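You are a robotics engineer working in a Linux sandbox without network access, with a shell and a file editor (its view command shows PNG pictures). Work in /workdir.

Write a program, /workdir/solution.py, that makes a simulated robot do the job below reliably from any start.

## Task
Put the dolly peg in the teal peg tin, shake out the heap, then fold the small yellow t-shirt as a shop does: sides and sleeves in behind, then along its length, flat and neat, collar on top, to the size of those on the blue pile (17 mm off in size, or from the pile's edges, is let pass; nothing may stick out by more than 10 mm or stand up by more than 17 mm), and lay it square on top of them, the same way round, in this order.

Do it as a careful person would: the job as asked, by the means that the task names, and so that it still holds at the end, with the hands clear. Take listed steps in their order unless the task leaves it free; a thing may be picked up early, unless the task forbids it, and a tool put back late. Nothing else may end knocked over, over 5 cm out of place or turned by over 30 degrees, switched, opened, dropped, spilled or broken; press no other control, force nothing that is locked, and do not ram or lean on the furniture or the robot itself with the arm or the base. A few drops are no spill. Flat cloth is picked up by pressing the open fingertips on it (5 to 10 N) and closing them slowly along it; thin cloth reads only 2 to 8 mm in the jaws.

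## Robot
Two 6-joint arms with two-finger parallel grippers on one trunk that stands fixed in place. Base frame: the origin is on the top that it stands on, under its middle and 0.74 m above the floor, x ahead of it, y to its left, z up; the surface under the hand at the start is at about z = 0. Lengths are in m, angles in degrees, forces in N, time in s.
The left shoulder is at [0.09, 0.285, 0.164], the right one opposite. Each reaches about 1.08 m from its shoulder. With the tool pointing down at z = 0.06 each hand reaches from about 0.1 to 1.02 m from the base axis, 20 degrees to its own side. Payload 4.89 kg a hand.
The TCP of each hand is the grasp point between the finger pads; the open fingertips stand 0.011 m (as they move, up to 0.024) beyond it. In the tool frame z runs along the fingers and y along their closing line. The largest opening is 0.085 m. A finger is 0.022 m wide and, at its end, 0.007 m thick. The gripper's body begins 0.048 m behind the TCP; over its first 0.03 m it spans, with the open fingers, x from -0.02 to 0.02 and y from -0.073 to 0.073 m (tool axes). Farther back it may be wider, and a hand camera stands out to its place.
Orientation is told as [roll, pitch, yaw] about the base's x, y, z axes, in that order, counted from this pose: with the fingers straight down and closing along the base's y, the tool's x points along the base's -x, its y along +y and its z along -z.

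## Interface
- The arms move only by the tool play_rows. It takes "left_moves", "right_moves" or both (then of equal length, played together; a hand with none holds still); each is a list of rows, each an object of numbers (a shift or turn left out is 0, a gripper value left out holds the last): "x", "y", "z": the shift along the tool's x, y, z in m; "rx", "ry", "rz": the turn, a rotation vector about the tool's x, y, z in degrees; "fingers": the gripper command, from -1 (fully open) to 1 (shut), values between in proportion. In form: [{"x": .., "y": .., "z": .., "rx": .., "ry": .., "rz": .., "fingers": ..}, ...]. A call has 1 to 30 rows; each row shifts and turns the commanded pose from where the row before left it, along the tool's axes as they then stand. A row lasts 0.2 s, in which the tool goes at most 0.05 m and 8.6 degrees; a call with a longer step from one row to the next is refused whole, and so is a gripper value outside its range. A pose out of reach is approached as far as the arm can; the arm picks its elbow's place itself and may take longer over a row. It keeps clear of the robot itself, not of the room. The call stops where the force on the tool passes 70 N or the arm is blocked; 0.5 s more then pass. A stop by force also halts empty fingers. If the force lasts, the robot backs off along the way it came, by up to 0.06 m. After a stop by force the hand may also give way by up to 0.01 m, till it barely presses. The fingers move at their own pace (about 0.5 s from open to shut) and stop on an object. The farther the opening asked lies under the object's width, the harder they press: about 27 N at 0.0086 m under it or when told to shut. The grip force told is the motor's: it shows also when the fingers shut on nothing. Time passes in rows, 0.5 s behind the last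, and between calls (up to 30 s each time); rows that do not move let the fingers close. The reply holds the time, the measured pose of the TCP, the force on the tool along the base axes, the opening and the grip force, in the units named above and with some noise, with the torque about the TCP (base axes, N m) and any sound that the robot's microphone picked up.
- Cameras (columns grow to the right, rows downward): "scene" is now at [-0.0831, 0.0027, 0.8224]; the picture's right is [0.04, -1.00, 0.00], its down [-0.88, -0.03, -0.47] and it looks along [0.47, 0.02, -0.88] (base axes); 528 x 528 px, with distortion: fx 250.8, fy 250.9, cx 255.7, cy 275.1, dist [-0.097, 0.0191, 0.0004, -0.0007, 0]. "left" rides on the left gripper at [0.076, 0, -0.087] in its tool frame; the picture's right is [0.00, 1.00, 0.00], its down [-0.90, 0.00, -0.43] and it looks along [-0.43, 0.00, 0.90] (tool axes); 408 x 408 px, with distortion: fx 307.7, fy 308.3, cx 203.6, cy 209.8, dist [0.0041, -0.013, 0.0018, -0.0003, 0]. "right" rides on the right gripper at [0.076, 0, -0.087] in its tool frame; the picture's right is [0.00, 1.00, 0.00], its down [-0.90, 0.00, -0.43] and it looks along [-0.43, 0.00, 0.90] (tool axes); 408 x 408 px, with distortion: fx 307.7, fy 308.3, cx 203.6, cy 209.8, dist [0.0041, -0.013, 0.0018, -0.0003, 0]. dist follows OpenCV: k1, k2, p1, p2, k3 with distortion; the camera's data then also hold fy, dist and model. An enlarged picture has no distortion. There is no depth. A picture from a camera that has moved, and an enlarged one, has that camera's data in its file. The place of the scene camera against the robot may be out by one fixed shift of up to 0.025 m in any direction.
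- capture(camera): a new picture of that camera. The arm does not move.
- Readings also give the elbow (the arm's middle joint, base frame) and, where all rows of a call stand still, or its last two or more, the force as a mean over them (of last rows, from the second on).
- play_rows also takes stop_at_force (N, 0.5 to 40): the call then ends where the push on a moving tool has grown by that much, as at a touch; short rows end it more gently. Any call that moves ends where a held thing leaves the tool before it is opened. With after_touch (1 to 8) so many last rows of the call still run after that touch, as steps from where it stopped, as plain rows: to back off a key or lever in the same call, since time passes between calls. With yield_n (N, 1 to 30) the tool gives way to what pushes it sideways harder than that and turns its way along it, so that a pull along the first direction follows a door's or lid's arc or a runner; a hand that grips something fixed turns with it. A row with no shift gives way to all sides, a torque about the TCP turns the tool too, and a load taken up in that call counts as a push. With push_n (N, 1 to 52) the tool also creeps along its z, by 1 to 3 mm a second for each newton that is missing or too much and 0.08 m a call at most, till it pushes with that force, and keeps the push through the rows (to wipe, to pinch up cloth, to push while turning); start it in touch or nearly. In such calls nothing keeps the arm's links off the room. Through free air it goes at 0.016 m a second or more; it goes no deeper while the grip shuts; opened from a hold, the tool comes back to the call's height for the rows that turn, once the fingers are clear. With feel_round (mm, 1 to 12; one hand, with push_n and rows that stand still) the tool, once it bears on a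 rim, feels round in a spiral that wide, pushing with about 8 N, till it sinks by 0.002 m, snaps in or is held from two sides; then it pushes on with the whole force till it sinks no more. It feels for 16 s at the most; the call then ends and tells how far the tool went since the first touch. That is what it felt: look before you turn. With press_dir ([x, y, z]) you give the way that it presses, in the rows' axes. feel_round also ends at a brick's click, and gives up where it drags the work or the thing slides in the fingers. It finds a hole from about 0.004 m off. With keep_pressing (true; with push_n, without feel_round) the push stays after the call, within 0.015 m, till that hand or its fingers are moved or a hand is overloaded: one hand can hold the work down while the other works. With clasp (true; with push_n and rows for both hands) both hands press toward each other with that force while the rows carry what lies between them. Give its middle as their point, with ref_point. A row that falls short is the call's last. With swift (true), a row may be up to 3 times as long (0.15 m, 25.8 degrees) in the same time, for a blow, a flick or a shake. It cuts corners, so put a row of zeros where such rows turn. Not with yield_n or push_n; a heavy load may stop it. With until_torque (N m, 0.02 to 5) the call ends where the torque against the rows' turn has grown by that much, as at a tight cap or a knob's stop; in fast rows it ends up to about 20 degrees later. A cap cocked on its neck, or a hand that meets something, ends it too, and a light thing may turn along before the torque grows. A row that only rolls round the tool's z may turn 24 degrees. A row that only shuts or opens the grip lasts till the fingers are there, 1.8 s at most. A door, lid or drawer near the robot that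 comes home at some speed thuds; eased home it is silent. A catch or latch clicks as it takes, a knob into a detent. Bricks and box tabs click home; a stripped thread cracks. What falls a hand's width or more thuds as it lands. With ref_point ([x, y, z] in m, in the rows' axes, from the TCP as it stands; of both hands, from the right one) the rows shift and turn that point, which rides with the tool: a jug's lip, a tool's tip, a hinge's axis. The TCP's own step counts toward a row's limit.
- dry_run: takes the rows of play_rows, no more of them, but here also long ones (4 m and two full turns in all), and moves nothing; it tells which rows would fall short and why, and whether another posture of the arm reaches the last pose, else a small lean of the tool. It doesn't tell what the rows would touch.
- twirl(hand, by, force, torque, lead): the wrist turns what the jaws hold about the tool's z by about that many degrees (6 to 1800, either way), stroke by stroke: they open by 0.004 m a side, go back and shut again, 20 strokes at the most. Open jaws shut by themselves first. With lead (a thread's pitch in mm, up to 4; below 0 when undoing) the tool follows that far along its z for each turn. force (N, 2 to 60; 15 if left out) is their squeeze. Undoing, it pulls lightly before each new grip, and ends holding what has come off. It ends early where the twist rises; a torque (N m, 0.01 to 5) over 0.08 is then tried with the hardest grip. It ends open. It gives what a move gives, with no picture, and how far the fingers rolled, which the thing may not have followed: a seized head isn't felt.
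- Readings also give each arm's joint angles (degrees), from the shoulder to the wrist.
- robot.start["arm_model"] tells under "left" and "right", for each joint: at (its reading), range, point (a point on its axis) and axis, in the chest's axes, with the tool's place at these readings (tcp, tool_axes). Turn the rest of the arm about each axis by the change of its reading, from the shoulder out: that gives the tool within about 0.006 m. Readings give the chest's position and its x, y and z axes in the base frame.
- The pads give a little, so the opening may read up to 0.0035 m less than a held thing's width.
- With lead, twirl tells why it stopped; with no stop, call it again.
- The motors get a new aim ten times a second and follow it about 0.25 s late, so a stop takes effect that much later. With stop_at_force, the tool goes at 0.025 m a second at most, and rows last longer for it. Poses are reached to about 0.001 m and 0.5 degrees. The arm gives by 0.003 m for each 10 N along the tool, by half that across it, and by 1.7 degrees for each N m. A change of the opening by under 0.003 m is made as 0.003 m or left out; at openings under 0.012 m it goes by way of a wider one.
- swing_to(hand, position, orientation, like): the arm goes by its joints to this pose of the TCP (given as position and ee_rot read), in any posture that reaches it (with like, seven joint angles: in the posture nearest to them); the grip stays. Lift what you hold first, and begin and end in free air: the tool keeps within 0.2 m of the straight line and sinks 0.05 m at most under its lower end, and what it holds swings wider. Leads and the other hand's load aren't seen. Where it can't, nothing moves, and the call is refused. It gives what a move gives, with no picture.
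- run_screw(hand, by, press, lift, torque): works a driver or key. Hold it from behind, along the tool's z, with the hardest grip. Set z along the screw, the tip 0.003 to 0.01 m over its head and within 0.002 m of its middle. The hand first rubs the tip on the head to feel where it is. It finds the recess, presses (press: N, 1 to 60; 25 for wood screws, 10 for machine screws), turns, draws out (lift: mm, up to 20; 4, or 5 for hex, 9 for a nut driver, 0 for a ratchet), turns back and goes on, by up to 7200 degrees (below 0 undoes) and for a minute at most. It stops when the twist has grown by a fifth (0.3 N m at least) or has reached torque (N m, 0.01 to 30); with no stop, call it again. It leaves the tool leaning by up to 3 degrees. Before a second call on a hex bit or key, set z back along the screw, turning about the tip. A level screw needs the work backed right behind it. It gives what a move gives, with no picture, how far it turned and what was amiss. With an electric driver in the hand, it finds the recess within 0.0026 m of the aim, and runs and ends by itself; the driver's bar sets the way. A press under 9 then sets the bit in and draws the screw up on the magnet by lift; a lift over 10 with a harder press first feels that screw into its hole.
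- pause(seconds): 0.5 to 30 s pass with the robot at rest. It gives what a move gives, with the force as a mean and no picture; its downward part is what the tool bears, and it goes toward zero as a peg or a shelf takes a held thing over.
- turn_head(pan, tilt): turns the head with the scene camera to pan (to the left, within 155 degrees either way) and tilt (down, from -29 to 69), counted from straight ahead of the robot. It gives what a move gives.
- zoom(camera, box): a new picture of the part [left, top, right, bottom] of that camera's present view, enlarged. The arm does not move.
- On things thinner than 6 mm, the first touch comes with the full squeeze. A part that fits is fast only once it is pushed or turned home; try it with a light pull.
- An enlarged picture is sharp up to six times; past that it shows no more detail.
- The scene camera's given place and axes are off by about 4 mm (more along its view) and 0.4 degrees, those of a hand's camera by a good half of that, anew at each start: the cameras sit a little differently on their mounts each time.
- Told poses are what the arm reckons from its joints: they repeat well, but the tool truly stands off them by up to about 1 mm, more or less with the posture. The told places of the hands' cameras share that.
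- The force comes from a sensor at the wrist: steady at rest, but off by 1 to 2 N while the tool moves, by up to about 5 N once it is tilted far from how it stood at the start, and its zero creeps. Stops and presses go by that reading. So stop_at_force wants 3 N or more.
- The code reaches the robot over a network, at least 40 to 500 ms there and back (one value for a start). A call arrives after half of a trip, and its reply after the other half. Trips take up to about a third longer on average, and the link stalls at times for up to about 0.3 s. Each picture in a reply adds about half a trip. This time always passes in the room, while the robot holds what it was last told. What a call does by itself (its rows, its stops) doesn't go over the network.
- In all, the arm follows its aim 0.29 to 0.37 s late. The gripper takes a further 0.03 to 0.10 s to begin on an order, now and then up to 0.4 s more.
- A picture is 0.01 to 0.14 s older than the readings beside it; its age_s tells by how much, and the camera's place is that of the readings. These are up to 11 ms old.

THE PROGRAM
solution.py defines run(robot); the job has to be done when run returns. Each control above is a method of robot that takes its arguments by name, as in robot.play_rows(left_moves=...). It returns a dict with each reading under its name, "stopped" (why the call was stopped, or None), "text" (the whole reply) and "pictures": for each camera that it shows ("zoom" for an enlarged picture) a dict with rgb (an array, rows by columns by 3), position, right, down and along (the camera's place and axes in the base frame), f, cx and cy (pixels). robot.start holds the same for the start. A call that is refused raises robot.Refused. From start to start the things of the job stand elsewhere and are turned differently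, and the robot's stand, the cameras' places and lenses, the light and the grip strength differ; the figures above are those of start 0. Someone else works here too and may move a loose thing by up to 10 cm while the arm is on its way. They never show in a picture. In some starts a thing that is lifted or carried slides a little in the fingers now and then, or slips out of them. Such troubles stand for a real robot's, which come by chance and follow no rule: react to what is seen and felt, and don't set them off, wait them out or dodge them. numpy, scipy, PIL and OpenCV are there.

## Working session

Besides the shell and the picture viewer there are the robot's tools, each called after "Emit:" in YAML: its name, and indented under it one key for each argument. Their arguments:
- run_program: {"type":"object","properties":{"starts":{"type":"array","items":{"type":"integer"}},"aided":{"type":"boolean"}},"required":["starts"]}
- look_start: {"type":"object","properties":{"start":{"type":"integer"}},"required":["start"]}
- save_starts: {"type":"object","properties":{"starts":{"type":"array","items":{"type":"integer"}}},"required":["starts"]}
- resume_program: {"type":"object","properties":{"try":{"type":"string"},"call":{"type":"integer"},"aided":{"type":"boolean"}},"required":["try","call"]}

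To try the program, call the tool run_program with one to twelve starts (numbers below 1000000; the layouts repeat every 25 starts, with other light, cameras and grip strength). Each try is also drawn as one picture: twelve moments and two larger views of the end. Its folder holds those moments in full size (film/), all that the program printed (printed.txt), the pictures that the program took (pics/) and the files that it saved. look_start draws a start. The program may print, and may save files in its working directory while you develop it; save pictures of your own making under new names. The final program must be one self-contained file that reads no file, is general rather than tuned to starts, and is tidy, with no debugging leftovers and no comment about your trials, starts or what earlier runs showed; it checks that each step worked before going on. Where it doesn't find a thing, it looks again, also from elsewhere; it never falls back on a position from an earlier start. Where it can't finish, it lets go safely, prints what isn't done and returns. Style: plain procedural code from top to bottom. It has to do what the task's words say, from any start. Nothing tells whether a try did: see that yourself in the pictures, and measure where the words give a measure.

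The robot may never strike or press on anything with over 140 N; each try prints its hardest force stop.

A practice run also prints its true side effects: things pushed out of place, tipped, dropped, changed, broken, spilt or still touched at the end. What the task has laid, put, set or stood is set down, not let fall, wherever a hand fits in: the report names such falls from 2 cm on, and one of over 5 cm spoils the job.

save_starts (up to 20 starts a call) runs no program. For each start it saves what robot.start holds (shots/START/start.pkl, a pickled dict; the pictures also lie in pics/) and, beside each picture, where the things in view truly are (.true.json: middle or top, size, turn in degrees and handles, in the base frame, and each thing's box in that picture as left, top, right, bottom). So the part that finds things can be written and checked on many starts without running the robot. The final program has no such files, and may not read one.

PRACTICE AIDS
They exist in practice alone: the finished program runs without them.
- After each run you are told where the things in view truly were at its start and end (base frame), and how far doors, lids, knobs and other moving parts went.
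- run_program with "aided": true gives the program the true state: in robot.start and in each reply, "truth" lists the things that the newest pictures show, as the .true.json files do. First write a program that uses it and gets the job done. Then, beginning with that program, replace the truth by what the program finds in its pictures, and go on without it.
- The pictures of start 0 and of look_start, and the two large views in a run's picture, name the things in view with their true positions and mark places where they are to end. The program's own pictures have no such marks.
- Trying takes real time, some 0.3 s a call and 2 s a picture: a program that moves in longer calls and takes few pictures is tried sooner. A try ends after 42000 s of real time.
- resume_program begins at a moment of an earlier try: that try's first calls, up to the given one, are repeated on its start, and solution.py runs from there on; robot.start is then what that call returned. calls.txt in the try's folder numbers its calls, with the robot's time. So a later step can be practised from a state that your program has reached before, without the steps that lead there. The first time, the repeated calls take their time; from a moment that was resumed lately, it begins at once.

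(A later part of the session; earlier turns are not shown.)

```bash
cd /workdir && cat p1_motion.py p2_sight.py
```

```text
import itertools

import cv2
import numpy as np
from scipy import ndimage, spatial
from scipy.spatial.transform import Rotation

HANDS = ('left', 'right')
SIDE = {'left': 1, 'right': -1}
OTHER = {'left': 'right', 'right': 'left'}
OPEN = 0.085
TIP = 0.023         # from the TCP to the ends of the nearly shut fingers
WRIST = 0.265       # from the fingertips to the wrist
BROKEN_OFF = 'the call was broken off'
NOW = {'reply': None, 'aim': {}, 'mount': {}, 'room': None}


class Trouble(Exception):
    """A step did not go as planned."""


# ---------------------------------------------------------------- plane geometry

def unit(v):
    return np.asarray(v, float) / max(np.linalg.norm(v), 1e-9)


def heading(degrees):
    return np.array([np.cos(np.radians(degrees)), np.sin(np.radians(degrees))])


def bearing(v):
    return float(np.degrees(np.arctan2(v[1], v[0])))


def wrapped(degrees):
    return (degrees + 180) % 360 - 180


def frame_of(pose):
    """A pose is (x, y, direction of the collar). Rows: across the shirt (u) and down its length (v)."""
    return np.array([heading(pose[2] - 90), -heading(pose[2])])


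def on_table(pose, uv):
    return np.asarray(pose[:2]) + np.asarray(uv, float) @ frame_of(pose)


def on_shirt(pose, xy):
    return (np.asarray(xy, float) - pose[:2]) @ frame_of(pose).T


# ---------------------------------------------------------------- moving the hands

def stance(xy, z, yaw, width, lean=(0.0, 0.0)):
    """Place of the fingertips, yaw, lean (degrees, toward where the fingers point) and opening."""
    return np.array([xy[0], xy[1], z, yaw, lean[0], lean[1], width], float)


def varied(s, xy=None, z=None, yaw=None, width=None, lean=None):
    return stance(s[:2] if xy is None else xy, s[2] if z is None else z, s[3] if yaw is None else yaw,
                  s[6] if width is None else width, s[4:6] if lean is None else lean)


def tool_axes(s):
    turn = Rotation.from_rotvec([s[5], -s[4], 0], degrees=True) * Rotation.from_euler('z', s[3], degrees=True)
    return turn.as_matrix() * [-1, 1, -1]


def heard(reply):
    if 'left_position' in reply:
        NOW['reply'] = reply
    return reply


def opening(hand):
    return NOW['reply'][hand + '_grip_width']


def stance_of(tip, axes, width):
    lean = np.degrees(np.arccos(np.clip(-axes[2, 2], -1, 1))) * unit(axes[:2, 2])
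    yaw = bearing(-(Rotation.from_rotvec([-lean[1], lean[0], 0], degrees=True).as_matrix() @ axes)[:2, 0])
    return stance(tip, tip[2], yaw, width, lean)


def leaning(xy, z, yaw, pitch, roll, width):
    """Stance whose tool is pitched about its closing line and then rolled about the level line through the jaws."""
    return stance_of(np.r_[xy, z], Rotation.from_euler('ZXY', [yaw, roll, pitch], degrees=True).as_matrix() * [-1, 1, -1], width)


def standing(hand):
    """The hand's stance now; the orientation last asked for is kept where the reading agrees with it."""
    axes = Rotation.from_euler('xyz', NOW['reply'][hand + '_ee_rot'], degrees=True).as_matrix() * [-1, 1, -1]
    s, aim = stance_of(NOW['reply'][hand + '_position'] + TIP * axes[:, 2], axes, opening(hand)), NOW['aim'].get(hand)
    if aim is not None:
        s[6] = aim[6]
        if not NOW['reply'].get('stopped') and abs(wrapped(aim[3] - s[3])) + np.linalg.norm(aim[4:6] - s[4:6]) < 2:
            s[3:6] = aim[3:6]
    return s


def arm_heading(hand, s):
    wrist = s[:2] - WRIST * tool_axes(s)[:2, 2] - [0.06, 0.42 * SIDE[hand]]
    return bearing(wrist) + SIDE[hand] * np.degrees(np.arcsin(min(0.127 / np.linalg.norm(wrist), 1)))


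def wrist_roll(hand, s):
    return wrapped(s[3] - arm_heading(hand, s))


def easy_yaw(hand, xy, yaw):
    """That yaw or its opposite, whichever rolls the wrist less."""
    return yaw if abs(wrist_roll(hand, stance(xy, 0, yaw, 0))) <= 90 else yaw + 180


def fingers(width):
    return float(np.clip(1 - 2 * width / OPEN, -1, 1))


def row_between(a, b):
    before, after = tool_axes(a), tool_axes(b)
    shift = before.T @ (b[:3] - a[:3] - TIP * (after[:, 2] - before[:, 2]))
    return np.r_[shift, Rotation.from_matrix(before.T @ after).as_rotvec(degrees=True)]


def as_row(numbers):
    return dict(zip(('x', 'y', 'z', 'rx', 'ry', 'rz'), np.round(numbers, 6).tolist()))


def rows_along(ways, step, turn):
    """Rows that take the hands through their stances in time with each other."""
    rows = {hand: [] for hand in ways}
    last = {hand: standing(hand) for hand in ways}
    for index in range(max(len(way) for way in ways.values())):
        legs, count = {}, 1
        for hand, way in ways.items():
            a, b = last[hand].copy(), way[min(index, len(way) - 1)].copy()
            a[3], b[3] = (arm_heading(hand, s) + wrist_roll(hand, s) for s in (a, b))
            parts = np.array([row_between(a + (b - a) * k / 4, a + (b - a) * (k + 1) / 4) for k in range(4)])
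            size = max(np.linalg.norm(parts[:, :3], axis=1).max() / step, np.linalg.norm(parts[:, 3:], axis=1).max() / turn)
            count = max(count, int(np.ceil(4 * size)))
            legs[hand], last[hand] = (a, b), b
        for hand, (a, b) in legs.items():
            for k in range(count):
                rows[hand].append(as_row(row_between(a + (b - a) * k / count, a + (b - a) * (k + 1) / count)))
            if abs(b[6] - a[6]) > 0.0005:
                rows[hand][-count]['fingers'] = fingers(b[6])
    return rows


def play(robot, rows, **options):
    try:
        reply = heard(robot.play_rows(**{hand + '_moves': r for hand, r in rows.items()}, **options))
    except robot.Refused:
        reply = heard(dict(robot.pause(seconds=0.5), stopped=BROKEN_OFF))
    trace(reply, rows)
    return reply


def move(robot, ways, step=0.048, turn=8.2, resumes=3, **options):
    """Takes the hands along their ways and makes sure that they arrived.

    A call that is broken off is taken up again, and so is one that falls just short of a stance on the way."""
    rows = rows_along(ways, step, turn)
    total = len(next(iter(rows.values())))
    for first in range(0, total, 30):
        reply = play(robot, {hand: r[first:first + 30] for hand, r in rows.items()}, **options)
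        if reply['stopped'] or 'out of reach' in reply['text']:
            for hand in ways:
                NOW['aim'].pop(hand, None)
            if 'stop_at_force' in options and 'as was asked' in (reply['stopped'] or ''):
                return
            hand = max(ways, key=lambda h: np.ptp(ways[h], axis=0)[:3].max())
            gaps = np.linalg.norm((ways[hand] - standing(hand))[:, :3], axis=1)
            beyond = np.nonzero(gaps == gaps.min())[0][-1] + 1
            if resumes and (reply['stopped'] == BROKEN_OFF or not reply['stopped'] and gaps.min() < 0.025 and beyond < len(gaps)):
                rest = np.argmin(gaps) if reply['stopped'] else beyond
                return move(robot, {hand: way[rest:] for hand, way in ways.items()}, step, turn, resumes - 1, **options)
            raise Trouble(reply['stopped'] or 'a pose was out of reach')
    for hand, way in ways.items():
        NOW['aim'][hand] = way[-1].copy()
        if np.linalg.norm(standing(hand)[:3] - way[-1][:3]) > 0.02:
            raise Trouble('the %s hand did not get where it was sent' % hand)


def in_reach(robot, ways):
    rows = rows_along(ways, 0.3, 60)
    text = robot.dry_run(**{hand + '_moves': r for hand, r in rows.items()})['text']
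    say('   dry:', text[:170].replace('\n', ' '))
    return 'every row is in reach' in text


def over(hand, goal, clear=0.08):
    """A way through free air: up, across and down to the goal."""
    start = standing(hand)
    return [varied(start, z=max(start[2], clear)), varied(goal, z=max(goal[2], clear)), goal]


def parked(hand):
    return stance((0.42, 0.48 * SIDE[hand]), 0.25, 0, OPEN)


def travel(robot, goals, clear=0.08):
    """Brings hands to their goals; one that has no goal gets out of the way."""
    move(robot, {hand: over(hand, goals.get(hand, parked(hand)), clear) for hand in HANDS})


# ---------------------------------------------------------------- seeing

CELL = 0.0015
MAP_ORIGIN = np.array([-0.12, -0.75])
MAP_SHAPE = (680, 950)


def project(pic, points):
    d = np.asarray(points, np.float32) - np.asarray(pic['position'], np.float32)
    depth = np.maximum(d @ np.asarray(pic['along'], np.float32), 1e-3)
    x, y = d @ np.asarray(pic['right'], np.float32) / depth, d @ np.asarray(pic['down'], np.float32) / depth
    if pic.get('dist') is not None:
        k1, k2, p1, p2, k3 = map(float, pic['dist'])
        r2 = np.minimum(x * x + y * y, 2.5)
        s = 1 + r2 * (k1 + r2 * (k2 + r2 * k3))
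        x, y = x * s + 2 * p1 * x * y + p2 * (r2 + 2 * x * x), y * s + p1 * (r2 + 2 * y * y) + 2 * p2 * x * y
    return np.stack([pic['cx'] + pic['f'] * x, pic['cy'] + pic.get('fy', pic['f']) * y], -1).astype(np.float32)


def to_cell(xy):
    return (np.asarray(xy, float) - MAP_ORIGIN) / CELL


def to_xy(cell):
    return MAP_ORIGIN + CELL * np.asarray(cell, float)


def value_at(image, xy):
    cells = np.clip(np.round(to_cell(xy)).astype(int), 0, np.array(MAP_SHAPE) - 1)
    return image[cells[..., 0], cells[..., 1]]


def top_view(pic, z=0.003):
    """The picture redrawn as a map of the plane at that height."""
    xy = to_xy(np.stack(np.mgrid[0:MAP_SHAPE[0]:5, 0:MAP_SHAPE[1]:5] + 2.0, -1))
    uv = project(pic, np.concatenate([xy, np.full_like(xy[..., :1], z)], -1))
    uv = cv2.resize(uv, MAP_SHAPE[::-1], interpolation=cv2.INTER_LINEAR)
    return cv2.remap(np.ascontiguousarray(pic['rgb']), uv[..., 0], uv[..., 1], cv2.INTER_LINEAR)


def table_white(view):
    px = view[::4, ::4].reshape(-1, 3).astype(np.float32)
    px = px[px.min(1) > 0.72 * px.max(1)]
    px = px[px.sum(1) > 0.6 * np.percentile(px.sum(1), 95)]
    return np.median(px, 0)


def ratios(view, white=None):
    """Blue to green, green to red and brightness, all 1 on the bare table."""
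    white = table_white(view) if white is None else white
    c = (cv2.GaussianBlur(view.astype(np.float32), (0, 0), 0.7) + 3) / (white + 3)
    return c[..., 2] / c[..., 1], c[..., 1] / c[..., 0], c[..., 1]


def largest(mask):
    labels, count = ndimage.label(mask)
    return labels == 1 + np.argmax(np.bincount(labels.ravel())[1:]) if count else mask


def grown(mask, cells):
    return cv2.dilate(mask.astype(np.uint8), cv2.getStructuringElement(cv2.MORPH_ELLIPSE, (2 * cells + 1,) * 2)) > 0


def area(mask):
    return mask.sum() * CELL ** 2


def distances_to(*masks):
    """Maps of the distance to each of the masks; below zero inside them."""
    return CELL * np.dstack([ndimage.distance_transform_edt(~mask) - ndimage.distance_transform_edt(mask) for mask in masks])


def shirt_mask(view, white=None):
    bg, gr, light = ratios(view, white)
    core = (bg < 0.58) & (gr > 0.66) & (gr < 1.05) & (light > 0.3)
    core[int(to_cell((0.8, 0))[0]):] = False
    core = largest(ndimage.binary_opening(core, iterations=2))
    return ndimage.binary_fill_holes(ndimage.binary_propagation(core, mask=core | (bg < 0.68) & grown(core, 3)))


def pile_mask(view, white):
    bg, gr, _ = ratios(view, white)
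    return ndimage.binary_fill_holes(largest(ndimage.binary_opening((bg > 1.17) & (gr > 1.2), iterations=2)))


def outline(mask):
    if area(mask) < 0.002:
        raise Trouble('what was looked for is not in the picture')
    contours, _ = cv2.findContours(mask.astype(np.uint8), cv2.RETR_EXTERNAL, cv2.CHAIN_APPROX_NONE)
    return to_xy(max(contours, key=cv2.contourArea)[:, 0, ::-1])


def rim(points, step=0.003):
    """Evenly spaced points of a closed line, with their outward normals."""
    closed = np.vstack([points, points[:1]])
    run = np.r_[0, np.cumsum(np.linalg.norm(np.diff(closed, axis=0), axis=1))]
    p = np.stack([np.interp(np.arange(0, run[-1], step), run, closed[:, k]) for k in (0, 1)], 1)
    if np.sum(p[:, 0] * np.roll(p[:, 1], -1) - p[:, 1] * np.roll(p[:, 0], -1)) < 0:
        p = p[::-1]
    t = np.roll(p, -2, 0) - np.roll(p, 2, 0)
    t /= np.maximum(np.linalg.norm(t, axis=1, keepdims=True), 1e-9)
    return p, np.stack([t[:, 1], -t[:, 0]], 1)


def joined(half, other):
    """Closed line of one half and the mirror image of another."""
    return np.vstack([half, np.array(other)[::-1] * [-1, 1]])


def settle_pose(shape, edge, pose):
    """Draws the shape's outline onto the seen one; gives the pose and how well each of its points lies."""
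    (q, m), (p, n) = shape, edge
    tree = spatial.cKDTree(np.c_[p, 0.02 * n])
    pose = np.array(pose, float)
    for reach in (0.015, 0.01, 0.007, 0.005, 0.005):
        x, normal = on_table(pose, q), m @ frame_of(pose)
        gap, j = tree.query(np.c_[x, 0.02 * normal])
        weight = np.exp(-0.25 * (gap / (reach + 0.003)) ** 2) * (gap < 3 * reach + 0.005)
        arm = x - x.mean(0)
        a = np.c_[normal, arm[:, 0] * normal[:, 1] - arm[:, 1] * normal[:, 0]] * weight[:, None]
        b = np.sum((p[j] - x) * normal, 1) * weight
        dx, dy, turn = np.linalg.solve(a.T @ a + np.diag([0.1, 0.1, 0.002]), a.T @ b)
        arm = pose[:2] - x.mean(0)
        pose += [dx - turn * arm[1], dy + turn * arm[0], np.degrees(turn)]
    gap, _ = tree.query(np.c_[on_table(pose, q), 0.02 * m @ frame_of(pose)])
    return pose, np.exp(-0.5 * (gap / 0.009) ** 2)


def find_pose(shape, edge, worth):
    """Best lie of the shape on the seen outline, which may show only a part of it."""
    (q, m), (p, n) = shape, edge
    found = []
    for angle in range(0, 360, 6):
        frame = frame_of((0, 0, angle))
        i, j = np.nonzero((m[::2] @ frame) @ n[::2].T > 0.93)
        cells = np.round((p[::2][j] - (q[::2] @ frame)[i] - p.mean(0)) / 0.008).astype(int) + 100
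        votes = np.bincount(np.clip(cells, 0, 199) @ [200, 1], worth[::2][i], 40000).reshape(200, 200)
        votes = cv2.GaussianBlur(votes.astype(np.float32), (0, 0), 1.0)
        best = np.unravel_index(np.argmax(votes), votes.shape)
        found.append((votes[best], np.r_[p.mean(0) + (np.array(best) - 100) * 0.008, angle]))
    fits = [settle_pose(shape, edge, pose) for _, pose in sorted(found, key=lambda f: -f[0])[:12]]
    return max(fits, key=lambda fit: fit[1] @ worth)


def inward_from(mask, tip, reach=0.035):
    points = to_xy(np.argwhere(mask))
    return unit(points[np.linalg.norm(points - tip, axis=1) < reach].mean(0) - tip)


def corners_of(mask):
    return cv2.approxPolyDP(cv2.convexHull(outline(mask).astype(np.float32)), 0.012, True)[:, 0].astype(float)


def farthest(points, places):
    """The one of the points that lies farthest from those places and leaves room for the fingers."""
    gaps = np.min([np.linalg.norm(points - place, axis=1) for place in places], 0)
    return points[np.argmax(gaps - (value_at(NOW['room'], points) < [0.045, 0.025]).any(1))]


def viewpoint(xy, height, slant=0.0, reverse=False):
    """Stance whose camera, at that height, sees the place clear of the fingers, slanting away from the robot."""
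    s = stance((0, 0), 0, 180 * reverse, OPEN, (slant + (15.0 if reverse else -15.0), 0))
    s[:3] = [xy[0] - height * np.tan(np.radians(slant)), xy[1], height] - tool_axes(s) @ [0.076, 0, -0.087 - TIP]
    return s


def trued(pic, camera):
    """The picture with its camera's axes put right."""
    names = ('right', 'down', 'along')
    axes = NOW['mount'].get(camera, np.eye(3)) @ np.array([pic[name] for name in names])
    return dict(pic, **dict(zip(names, axes)))


def picture(robot, camera):
    pic = trued(heard(robot.capture(camera=camera))['pictures'][camera], camera)
    tr()
    return pic


def close_up(robot, camera, pic, point, size):
    """Enlarged picture of a square of that size round the point."""
    middle = project(pic, point)
    half = min(0.5 * size * pic['f'] / np.linalg.norm(np.asarray(point) - pic['position']), len(pic['rgb']) / 2)
    middle = np.clip(middle, half, len(pic['rgb']) - half)
    box = [int(v) for v in np.r_[middle - half, middle + half]]
    return trued(heard(robot.zoom(camera=camera, box=box))['pictures']['zoom'], camera)
```

```bash
cd /workdir && cat p4_cloth.py
```

```text
# ---------------------------------------------------------------- handling cloth

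LENGTH = 0.428          # of the shirt, from the tips of the collar to the hem
HALF_BODY = 0.153
HALF_SHIRT = [(0.012, 0.012), (0.033, 0.008), (0.052, 0.0), (0.064, 0.013), (0.133, 0.045), (0.19, 0.08),
              (0.243, 0.12), (0.19, 0.195), (HALF_BODY, 0.183), (HALF_BODY, LENGTH)]
FOLDED_WIDTH, FOLDED_LENGTH = 0.189, 0.229
HALF_STRIP = HALF_SHIRT[:4] + [(FOLDED_WIDTH / 2, 0.027), (FOLDED_WIDTH / 2, LENGTH)]
HALF_PACKET = HALF_STRIP[:5] + [(FOLDED_WIDTH / 2, FOLDED_LENGTH)]
SHIRT, STRIP, PACKET = (rim(joined(half, half)) for half in (HALF_SHIRT, HALF_STRIP, HALF_PACKET))
FOLDED_ONCE = {1: rim(joined(HALF_STRIP, HALF_SHIRT)), -1: rim(joined(HALF_SHIRT, HALF_STRIP))}
SPREAD = rim(np.array([(-0.03, -0.04), (0.27, 0.09), (0.27, 0.34), (-0.03, 0.47)]))
FINGER_ROOM = np.array([(-0.15, 0.026), (-0.15, 0.066), (-0.145, 0.125), (-0.15, 0.39), (-0.15, 0.435), (0.29, 0.105), (0.29, 0.135),
                        (0.19, 0.41), (0.095, -0.03), (-0.095, -0.03), (0.09, 0.46), (-0.09, 0.46)])
PILE_TOP = 0.042
AIRY = np.array([0.47, 0.0])        # over the free middle of the table
OVERVIEW = (0.445, 0.0), 0.63, 18


def holds(hand):
    return opening(hand) > 0.0012


def check_hold(*hands):
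    if not all(holds(hand) for hand in hands):
        raise Trouble('the cloth is not in the fingers')


def slide_of(s, still):
    """How far the hand goes along its closing line as it shuts, so that the finger toward that direction stands still."""
    return 0.5 * s[6] * np.round(tool_axes(s)[:2, 1] @ still)


def poised(s, still, thickness):
    """The open hand just over the cloth, before a pinch that is to end at the stance."""
    line, start = tool_axes(s)[:, 1], s.copy()
    start[:3] += [0, 0, max(thickness, (s[6] + 0.007) * abs(line[2])) + 0.005] - slide_of(s, still) * line
    return start


def pinch(robot, grips, others=None, thickness=0.003, least=0.0012, curl=0):
    """Presses the open fingertips on the cloth and closes them along it, till each hand has at least so much of it.

    A grip is a stance and a direction: the finger on that side stays on the stance's place and the other one
    comes to it, so that the cloth on that side is not pulled along. With no direction both fingers move."""
    travel(robot, {**(others or {}), **{hand: poised(*grip, thickness) for hand, grip in grips.items()}})
    for attempt in range(3):
        rows = {}
        for hand, (s, still) in grips.items():
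            miss = tool_axes(s).T @ (poised(s, still, thickness) - standing(hand))[:3] + [0, 0, 0.005]
            slide = {'y': float(slide_of(s, still) / 4)}
            rows[hand] = [dict(zip('xyz', miss.tolist())), {'z': 0.0}, {'z': 0.0}, {'z': 0.0}, slide]
            closing = row_between(s, varied(s, lean=s[4:6] + curl / 3 * still)) + [0, slide['y'], 0, 0, 0, 0]
            rows[hand] += [dict(as_row(closing), fingers=fingers(s[6] * part)) for part in (0.75, 0.5, 0.25)] + [{'fingers': 1.0}]
        stopped = play(robot, rows, push_n=7)['stopped']
        for hand, (s, _) in grips.items():
            NOW['aim'][hand] = varied(s, width=0)
        move(robot, {hand: [varied(s, z=s[2] + 0.012, width=0)] for hand, (s, _) in grips.items()})
        say('GRIP', attempt, least, [(hand, round(s[6], 3), opening(hand)) for hand, (s, _) in grips.items()])
        grips = {hand: (varied(s, s[:2] + 0.004 * still, width=s[6] + 0.008), still)
                 for hand, (s, still) in grips.items() if stopped or opening(hand) < least}
        if not grips:
            return
        starts = {hand: poised(*grip, thickness) for hand, grip in grips.items()}
        move(robot, {hand: [varied(standing(hand), z=s[2] - 0.004, width=0.02), varied(s, z=s[2] - 0.004), s] for hand, s in starts.items()})
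    raise Trouble('the fingers do not get hold of the cloth')


def spot_within(mask, corner):
    return corner + 0.018 * inward_from(mask, corner)


def survey(robot, others=None):
    """Picture of the work place from above, with the shirt's mask; the room round it is noted."""
    travel(robot, {'left': viewpoint(*OVERVIEW), **(others or {})})
    pic = picture(robot, 'left')
    mask = shirt_mask(top_view(pic))
    NOW['room'] = free_room(pic, mask)
    return pic, mask


def shake(robot, stances):
    bobs = (-0.08, -0.08, 0.01, 0.01, -0.08, -0.08, 0, 0)
    move(robot, {hand: [varied(s, z=s[2] + bob) for bob in bobs] for hand, s in stances.items()}, step=0.14, swift=True)


def find_shirt(robot):
    """The place where the shirt is widest, with its mask."""
    for hand, xy in (('left', (0.2, 0.17)), ('left', (0.42, 0)), ('right', (0.25, -0.25)), ('right', (0.45, -0.4)), ('left', (0.4, 0.35))):
        travel(robot, {hand: viewpoint(xy, 0.52, 8)})
        mask = shirt_mask(top_view(picture(robot, hand), 0.03))
        if area(mask) > 0.008:
            depth = ndimage.distance_transform_edt(mask)
            cells = np.argwhere(depth > 0.6 * depth.max())
            return to_xy(cells[np.argmin(np.linalg.norm(cells - cells.mean(0), axis=1))])
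    raise Trouble('the shirt is nowhere to be seen')


def hoist(robot):
    """Takes the top of the heap, shakes it out and trails it over the free part of the table."""
    spot = find_shirt(robot)
    say('HEAP', spot.round(3))
    hand, rise, fall = ('left', (0.5, 0.14), (0.52, -0.3)) if spot[1] > -0.05 else ('right', (0.53, -0.3), (0.52, 0.14))
    travel(robot, {hand: stance(spot, 0.1 if hand == 'right' else 0.08, 0, 0.04)}, 0.14)
    for z in (0.07, 0.052, 0.034, 0):
        move(robot, {hand: [stance(spot, z, 0, 0.04)]}, stop_at_force=3)
        if NOW['reply']['stopped'] or not z:
            pinch(robot, {hand: (varied(standing(hand), width=0.04), np.zeros(2))})
        else:
            move(robot, {hand: [stance(spot, z, 0, 0)]})
        if holds(hand):
            break
    high, end = stance(rise, 0.47, 0, 0), stance(fall, 0.012, 0, 0)
    move(robot, {hand: [stance(spot + 0.04 * unit(AIRY - spot), 0.26 if hand == 'left' else 0.4, 0, 0), high]})
    shake(robot, {hand: high})
    check_hold(hand)
    move(robot, {hand: [end, varied(end, width=0.05)]})


def bar(middle, z, line, lean=(0.0, 0.0), splay=0.0):
    """The taut line between the hands: its middle, height, direction to the left hand, and how the hands lean."""
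    return np.array([middle[0], middle[1], z, line, lean[0], lean[1], splay], float)


def end_of(b, hand, span):
    pitch, roll = SIDE[hand] * b[6] - b[4:6] @ heading(b[3]), b[4:6] @ heading(b[3] + 90)
    return leaning(b[:2] + SIDE[hand] * span / 2 * heading(b[3]), b[2] + 0.011 * np.sin(np.radians(abs(pitch))), b[3], pitch, roll, 0)


def ways_along(route, span, turns=None):
    return turned({hand: [end_of(b, hand, span) for b in route] for hand in HANDS}, turns or dict.fromkeys(HANDS, 0))


def turned(ways, turns):
    return {hand: [varied(s, yaw=s[3] + turns[hand]) for s in way] for hand, way in ways.items()}


def easy_turns(ways):
    """Turns of the hands against the line that point their cameras apart, if the wrists allow it."""
    turns = {'left': 180, 'right': 0}
    for hand, way in turned(ways, turns).items():
        rolls = np.unwrap([wrist_roll(hand, s) for s in way], period=360)
        turns[hand] += 180 * (np.abs(rolls).max() > 160)
    return turns


def clearance(s):
    """How far the fingers and the camera are from the other things on the table, as far as they are low enough to meet them."""
    jaws = [(x, y * (s[6] / 2 + out), -back) for x in (-0.011, 0.011) for y in (-1, 1) for out, back in ((0.007, 0), (0.02, 0.04), (0.03, 0.06))]
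    spots = s[:3] + np.array(jaws + [(0.105, y, -0.085) for y in (-0.025, 0.025)]) @ tool_axes(s).T
    room = np.where(spots[:, 2] > 0.048, 1, value_at(NOW['room'], spots[:, :2])[:, 0])
    return room.min() if spots[-2:, 2].min() > 0.008 else -1


def all_in_reach(robot, ways, width=0.04, still=(0, 0)):
    """Whether the hands can pinch at the start of their ways and follow them, clear of the other things."""
    ways = {hand: over(hand, poised(varied(way[0], width=width), still, 0)) + way for hand, way in ways.items()}
    say('   clear', [round(min(clearance(s) for s in way[2:]), 3) for way in ways.values()])
    return all(clearance(s) > -0.009 for way in ways.values() for s in way[2:]) and in_reach(robot, ways)


def line_between(spots):
    gap = spots['left'] - spots['right']
    return (spots['left'] + spots['right']) / 2, (bearing(gap) + 90) % 360 - 90, np.linalg.norm(gap)


def left_first(a, b):
    """Whether the first of two spots is the one for the left hand."""
    outward = sum(unit((a + b) / 2 - [0.06, 0.42 * side]) for side in (1, -1))
    return wrapped(bearing(a - b) - bearing(outward)) > 0


def shared_out(pair, to_left):
    return dict(zip(HANDS, pair if to_left else pair[::-1]))


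def places(points, angles, ample, handled, beside=()):
    """For each direction of the collar the pose in which the cloth's points have most room, the best first.

    The handled points are kept within the reach of both arms; the points beside it are where fingers will go."""
    middles = np.stack(np.mgrid[0.36:0.62:0.005, -0.2:0.18:0.005], -1).reshape(-1, 2)
    found = []
    for rank, angle in enumerate(angles):
        necks, frame = middles + LENGTH / 2 * heading(angle), frame_of((0, 0, angle))
        clear = value_at(NOW['room'], necks[:, None] + points @ frame).min((1, 2))
        for point in beside:
            clear = np.minimum(clear, value_at(NOW['room'], necks + point @ frame)[:, 0])
        reach = np.linalg.norm(np.abs(necks[:, None] + handled @ frame) - [0.06, -0.42], axis=2).max(1)
        scores = np.minimum(clear, ample) - 0.05 * np.linalg.norm(middles - AIRY, axis=1) - 0.002 * rank - 0.3 * np.maximum(reach - 0.785, 0)
        if clear[np.argmax(scores)] > -0.01:
            found.append((scores.max(), np.r_[necks[np.argmax(scores)], angle]))
    say('places', [(round(s, 3), p.round(2).tolist()) for s, p in found])
    return [pose for _, pose in sorted(found, key=lambda f: -f[0])]


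def stroked(way, onward, length=0.036):
    """The way, and then: the fingers open, stroke the cloth that they held out flat, and rise."""
    last = varied(way[-1], width=0.03)
    away = varied(last, last[:2] + length * onward, last[2] + 0.001, lean=last[4:6] - onward * (onward @ last[4:6]))
    return way + [last, last, away, varied(away, z=away[2] + 0.04)]


def put_down(robot, ways, step):
    """Follows ways that end with open fingers, and makes sure that the cloth was held until they opened."""
    held = sum(s[6] == 0 for s in ways['left'])
    move(robot, {hand: way[:held] for hand, way in ways.items()}, step=step)
    check_hold(*HANDS)
    move(robot, {hand: way[held:] for hand, way in ways.items()}, step=0.025)


def plan_trail(robot, spots, layings, depth, longest, leans):
    """The first of the layings that the arms can do, with the routes of the line between the hands up and down.

    A laying is the shirt's pose to be, the line's middle at the end and the way that it goes."""
    middle, line, _ = line_between(spots)
    for target, end, onward in layings:
        rise = [bar(middle, z, line) for z in (0.0, 0.06)] + [bar((middle + AIRY) / 2, 0.65 * depth, line)]
        rise += [bar(AIRY, depth + 0.01, angle) for angle in np.linspace(line, target[2], 2 + int(abs(line - target[2]) // 35))[1:]]
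        for lean in leans:
            path = ((depth + 0.02, depth, 25), (depth - 0.08, depth - 0.11, 25), (0.015, 0.028, lean), (0, 0.028, lean), (0, 0.012, lean))
            fall = [bar(end - back * onward, z, target[2], -by * onward) for back, z, by in path]
            turns = easy_turns(ways_along(rise + fall, longest))
            ways = ways_along(rise[:1] + rise[2:] + fall[:2] + fall[-1:], longest + 0.01, turns)
            if all_in_reach(robot, {hand: stroked(way, onward, 0.055) for hand, way in ways.items()}):
                return target, onward, rise, fall, turns
    raise Trouble('the hands cannot reach all the way with the shirt')


def trail_out(robot, spots, layings, depth, longest=None, leans=(25, 8), holding=None):
    """Pinches the shirt at two spots, lifts it by the line between them and trails it out on the table.

    It hangs so deep; where a longest span is given it is drawn taut first. A hand may be holding its spot already."""
    span = line_between(spots)[2]
    target, onward, rise, fall, turns = plan_trail(robot, spots, layings, depth, longest or span, leans)
    width, least = (0.04, 0.0012) if longest else (0.046, 0.0027)
    grips = {hand: (varied(way[0], width=width), np.zeros(2)) for hand, way in ways_along(rise, span, turns).items() if hand not in (holding or {})}
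    pinch(robot, grips, holding, least=least)
    move(robot, ways_along(rise[1:], span, turns))
    check_hold(*HANDS)
    if longest:
        move(robot, ways_along(rise[-1:], longest + 0.04, turns), step=0.005, stop_at_force=3)
        span = np.linalg.norm((standing('left') - standing('right'))[:2]) - 0.01
    else:
        span += 0.004
    snap(robot, 'hang')
    put_down(robot, {hand: stroked(way, onward, 0.045) for hand, way in ways_along(fall, span, turns).items()}, 0.045)
    return target


def spread(robot, mask, corner, hang_first):
    """Lays the shirt out between a corner and the end farthest from it; tells whether it was hung out by that corner first."""
    far = farthest(corners_of(mask), [corner])
    pair, holding = (spot_within(mask, far), spot_within(mask, corner)), None
    if np.linalg.norm(far - corner) > 0.43 and not hang_first:
        spots = shared_out(pair, left_first(*pair))
    else:
        grip = stance(pair[1], 0, easy_yaw('right', pair[1], bearing(pair[1] - corner)), 0.04)
        pinch(robot, {'right': (grip, np.zeros(2))})
        high, held = stance((0.47, 0.09), 0.53, 90, 0, (12, 15)), stance((0.55, -0.53), 0.05, 90, 0)
        move(robot, {'right': [varied(grip, (grip[:2] + high[:2]) / 2, 0.22, width=0), high, varied(high, (0.515, 0.03), 0.5), held]})
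        check_hold('right')
        holding = {'right': held}
        pic, mask = survey(robot, holding)
        spots = {'left': spot_within(mask, farthest(outline(mask), [held[:2]])), 'right': held[:2]}
        keep('trail', top_view(pic), [spots['left']])
    targets = places(SPREAD[0][::6], (148, 142, 154, 135), 0.02, np.array([(0.15, LENGTH / 2)]))
    trail_out(robot, spots, [(t, on_table(t, (0, LENGTH / 2)), -frame_of(t)[0]) for t in targets], 0.29, 0.49, (5,), holding)
    return holding is not None


def hem_corner(pose, mask, side):
    edge = outline(mask)
    return edge[np.argmax(on_shirt(pose, edge) @ [side, 1])]


def lay_open(robot, pose, mask, side, flip):
    """Lifts the shirt by the shoulder and the hem's corner of one side and trails it out, turned over if asked."""
    edge = outline(mask)
    top = edge[np.argmin(np.linalg.norm(edge - on_table(pose, (side * 0.133, 0.045)), axis=1))]
    spots = {'left': top + 0.018 * frame_of(pose)[1], 'right': spot_within(mask, hem_corner(pose, mask, side))}
    held = -side if flip else side
    points = SHIRT[0][held * SHIRT[0][:, 0] < 0.18][::6]
    targets = places(points, (110, 100, 120, 90, 130, 80), 0.04, np.array([(0, LENGTH / 2)]))
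    trail_out(robot, spots, [(t, on_table(t, (held * 0.128, 0.235)), held * frame_of(t)[0]) for t in targets], 0.385, 0.38)


def fold_first_side(robot, pose, mask, side):
    """Lifts the open shirt, front up, along one fold, so that this side drops behind, and trails it out front down."""
    half = FOLDED_WIDTH / 2 - 0.0025
    corner = on_shirt(pose, hem_corner(pose, mask, side))
    spots = {'left': on_table(pose, (side * half, 0.046)), 'right': on_table(pose, corner - [side * (HALF_BODY - half + 0.007), 0.015])}
    targets = places(FOLDED_ONCE[-side][0][::6], (125, 135, 115, 145, 105, 155), 0.025, STRIP[0][::6], FINGER_ROOM * [side, 1])
    return trail_out(robot, spots, [(t, on_table(t, (-side * (half - 0.02), 0.229)), -side * frame_of(t)[0]) for t in targets], 0.335)


def fold_over(robot, edges, goals, inward, width, gap, thickness, landing, least, curl=0):
    """Takes two places on the cloth's edge from outside and carries them over to their goals.

    The outer fingers begin a gap beyond the edge; the thickness is the cloth's there, the landing its height at the goals."""
    to_left = left_first(*edges)
    line = bearing(inward) + 90 * np.sign(wrapped(bearing(edges[0] - edges[1]) - bearing(inward))) * (1 if to_left else -1)
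    tilt = np.degrees(thickness / width)
    splays = (0, 10, 18) if np.linalg.norm(edges[0] - edges[1]) > 0.2 else (6, 12, 18, 26)
    for splay, heel in sorted(((splay, heel) for splay in splays for heel in (0, 8, -8, 16, -16)), key=lambda c: c[0] + abs(c[1])):
        ways = {}
        for hand, (edge, goal) in shared_out(list(zip(edges, goals)), to_left).items():
            start, end = edge + (width - gap) * inward, goal - (width - gap) * inward
            radius = np.linalg.norm(end - start) / 2
            arc = ((0, 0, tilt), (0.05, 0.25 * radius + 0.008, tilt), (0.5, 0.85 * radius + landing / 2, 0),
                   (0.9, 0.25 * radius + landing + 0.006, -25), (1, landing + 0.008, -25))
            route = [bar(start + part * (end - start), z, line, lean * inward + heel * heading(line), splay) for part, z, lean in arc]
            ways[hand] = stroked([end_of(b, hand, 0) for b in route], inward)
        ways = turned(ways, easy_turns(ways))
        if all_in_reach(robot, ways, width + 0.016, inward):
            break
    else:
        raise Trouble('the hands cannot reach all the way through the fold')
    say('splay', splay, 'heel', heel)
    pinch(robot, {hand: (varied(way[0], width=width), inward) for hand, way in ways.items()}, thickness=thickness, least=least, curl=curl)
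    snap(robot, 'pinched')
    put_down(robot, {hand: way[1:] for hand, way in ways.items()}, 0.03)


def edges_of(pose, mask, levels, axis=1):
    """Least and greatest u of the cloth at each level of v; with axis 0 the other way round."""
    uv = on_shirt(pose, outline(mask))
    found = [uv[np.abs(uv[:, axis] - level) < 0.004, 1 - axis] for level in levels]
    return np.array([(f.min(), f.max()) if len(f) else (np.nan, np.nan) for f in found])


def fold_second_side(robot, pose, mask, side):
    """Folds the open side over by its sleeve and its hem's corner, to the pile's width from the first fold."""
    levels = np.arange(0.05, 0.41, 0.02)
    first = np.polyfit(levels, edges_of(pose, mask, levels)[:, int(side < 0)], 1)
    uv = on_shirt(pose, outline(mask))
    corner = on_shirt(pose, hem_corner(pose, mask, side))
    hem = corner[1] - 0.016
    spots = np.array([uv[np.argmax(side * uv[:, 0])], (edges_of(pose, mask, [hem])[0, int(side > 0)], hem)])
    creases = np.polyval(first, spots[:, 1]) + side * (FOLDED_WIDTH - np.array([0.009, 0.02]))
    goals = np.c_[2 * creases - spots[:, 0] + side * 0.004, spots[:, 1]]
    say('spots', spots.round(3).tolist(), 'goals', goals.round(3).tolist())
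    fold_over(robot, on_table(pose, spots), on_table(pose, goals), -side * frame_of(pose)[0], 0.028, 0.004, 0.003, 0.006, 0.0012)


def fold_hem_up(robot, pose, mask):
    """Folds the strip along its length: the hem goes to just below the shoulders."""
    sides = edges_of(pose, mask, [LENGTH - 0.03])[0]
    across = sides + [0.02, -0.02]
    middle = edges_of(pose, mask, [0.05, 0.07, 0.09]).mean()
    spots = np.c_[across, edges_of(pose, mask, across, 0)[:, 1]]
    goals = np.c_[across - across.mean() + middle, [0.052, 0.052]]
    say('spots', spots.round(3).tolist(), 'goals', goals.round(3).tolist())
    fold_over(robot, on_table(pose, spots), on_table(pose, goals), -frame_of(pose)[1], 0.044, 0.005, 0.005, 0.01, 0.0027, 12)


def shoulder_gap(s, xy):
    """How far the place lies before the axis of the right arm's shoulder when its hand is at the stance."""
    return (xy - [0.06, -0.42]) @ heading(arm_heading('right', s))


def lay_on_pile(robot, pose, mask, pile):
    """Lifts the folded shirt by its shoulders and its hem together and trails it onto the pile, which turns its front up.

    The fold is dragged a little all the way down, so that neither layer is left slack, and the shoulders are stroked out.
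    While they are far back the hands heel over, which turns the right arm's shoulder away from the hanging cloth."""
    across = edges_of(pose, mask, [0.05, 0.07]).mean(0) + [0.02, -0.02]
    top, length = edges_of(pose, mask, across, 0)[:, 0].mean(), edges_of(pose, mask, across * 0.7, 0)[:, 1].mean()
    width, thickness = np.clip(0.066 + 1.7 * (length - top - 0.225), 0.062, 0.08), 0.009
    level, down, tilt = top - 0.006 + width, frame_of(pose)[1], np.degrees(thickness / width)
    line, last_line, end = pose[2] % 360 - 90, pile[2] + 90, level - 0.011 + (0.234 - length) / 2
    say('across', across.round(3), 'level %.3f length %.3f width %.3f' % (level, length, width))
    carry = [(on_table(pose, (across.mean(), v)), z, line, lean, 0)
             for v, z, lean in ((level, 0, tilt), (level + 0.01, 0.04, tilt), (length - 0.02, 0.19, 0))]
    carry += [(AIRY - [0.05, 0.04], 0.26, (line + last_line) / 2, 0, 0), (on_table(pile, (0, 0)), 0.26, last_line, -10, 0.6)]
    path = [(0.17, 0.2, 32, 1)] * 3 + [(0.18, 0.166, 35, 1), (0.128, 0.152, 40, 0.8), (0.08, 0.126, 44, 0.4), (0.045, 0.095, 48, 0),
                                      (0.016, 0.06, 48, 0), (0, 0.024, 48, 0)]
    stroke = [(0, 0.024, 48, 0)] * 2 + [(-0.02, 0.021, 36, 0), (-width - 0.004, 0.014, 20, 0), (-width - 0.014, 0.07, 20, 0)]
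    options = []
    for heel, splay, most in itertools.product((0, 10, 18, 26, 34), (6, 12, 18), (0.18, 0.165, 0.15)):
        steps = carry + [(on_table(pile, (-0.0001 * part * heel, end + min(back, most))), PILE_TOP + z, last_line, -lean, part)
                         for back, z, lean, part in path + stroke]
        route = [bar(xy, z, angle, lean * heading(angle - 90) - part * heel * heading(angle), splay) for xy, z, angle, lean, part in steps]
        ways = ways_along(route, np.ptp(across) + 0.004)
        for hand, way in ways.items():
            way[-5:] = [varied(end_of(b, hand, np.ptp(across) + more), width=0.024) for b, more in zip(route[-5:], (0.004, 0.004, 0.006, 0.012, 0.012))]
        gap = shoulder_gap(ways['right'][8], on_table(pile, (FOLDED_WIDTH / 2, end + most)))
        options.append((heel + splay + 1000 * (max(0.078 - gap, 0) - 1.5 * most), ways))
    for _, ways in sorted(options, key=lambda option: option[0]):
        ways = turned(ways, easy_turns(ways))
        if all_in_reach(robot, {hand: [way[k] for k in (0, 2, 3, 4, 5, 8, 9, 10, 13, 18)] for hand, way in ways.items()}, width + 0.016, down):
            break
    else:
        raise Trouble('the hands cannot reach all the way to the pile')
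    say('cost %.1f' % (_ + 270), 'lean', ways['right'][8][4:6].round())
    pinch(robot, {hand: (varied(way[0], width=width), down) for hand, way in ways.items()}, thickness=thickness, least=0.0045)
    move(robot, {hand: way[1:5] for hand, way in ways.items()}, step=0.04)
    check_hold(*HANDS)
    snap(robot, 'carry'); tr()
    put_down(robot, {hand: way[5:] for hand, way in ways.items()}, 0.03)


def pat(robot, middle, spots):
    """Presses the cloth on the pile down at those places, or as near as the hand gets; it leans away from the robot."""
    travel(robot, {'right': leaning(middle, 0.1, 45, 24, 0, 0.026)})
    for spot in spots:
        for part, (yaw, pitch) in itertools.product((1, 0.85), ((45, 20), (30, 28), (60, 28), (45, 36))):
            down = leaning(middle + part * (spot - middle), PILE_TOP + 0.009 + 0.0002 * pitch, yaw, pitch, 0, 0.026)
            up = varied(down, z=0.1)
            if in_reach(robot, {'right': [up, down, up]}):
                say('pat', part, yaw, pitch)
                move(robot, {'right': [up, up] + [down] * 4 + [up]}, step=0.03)
                break
```

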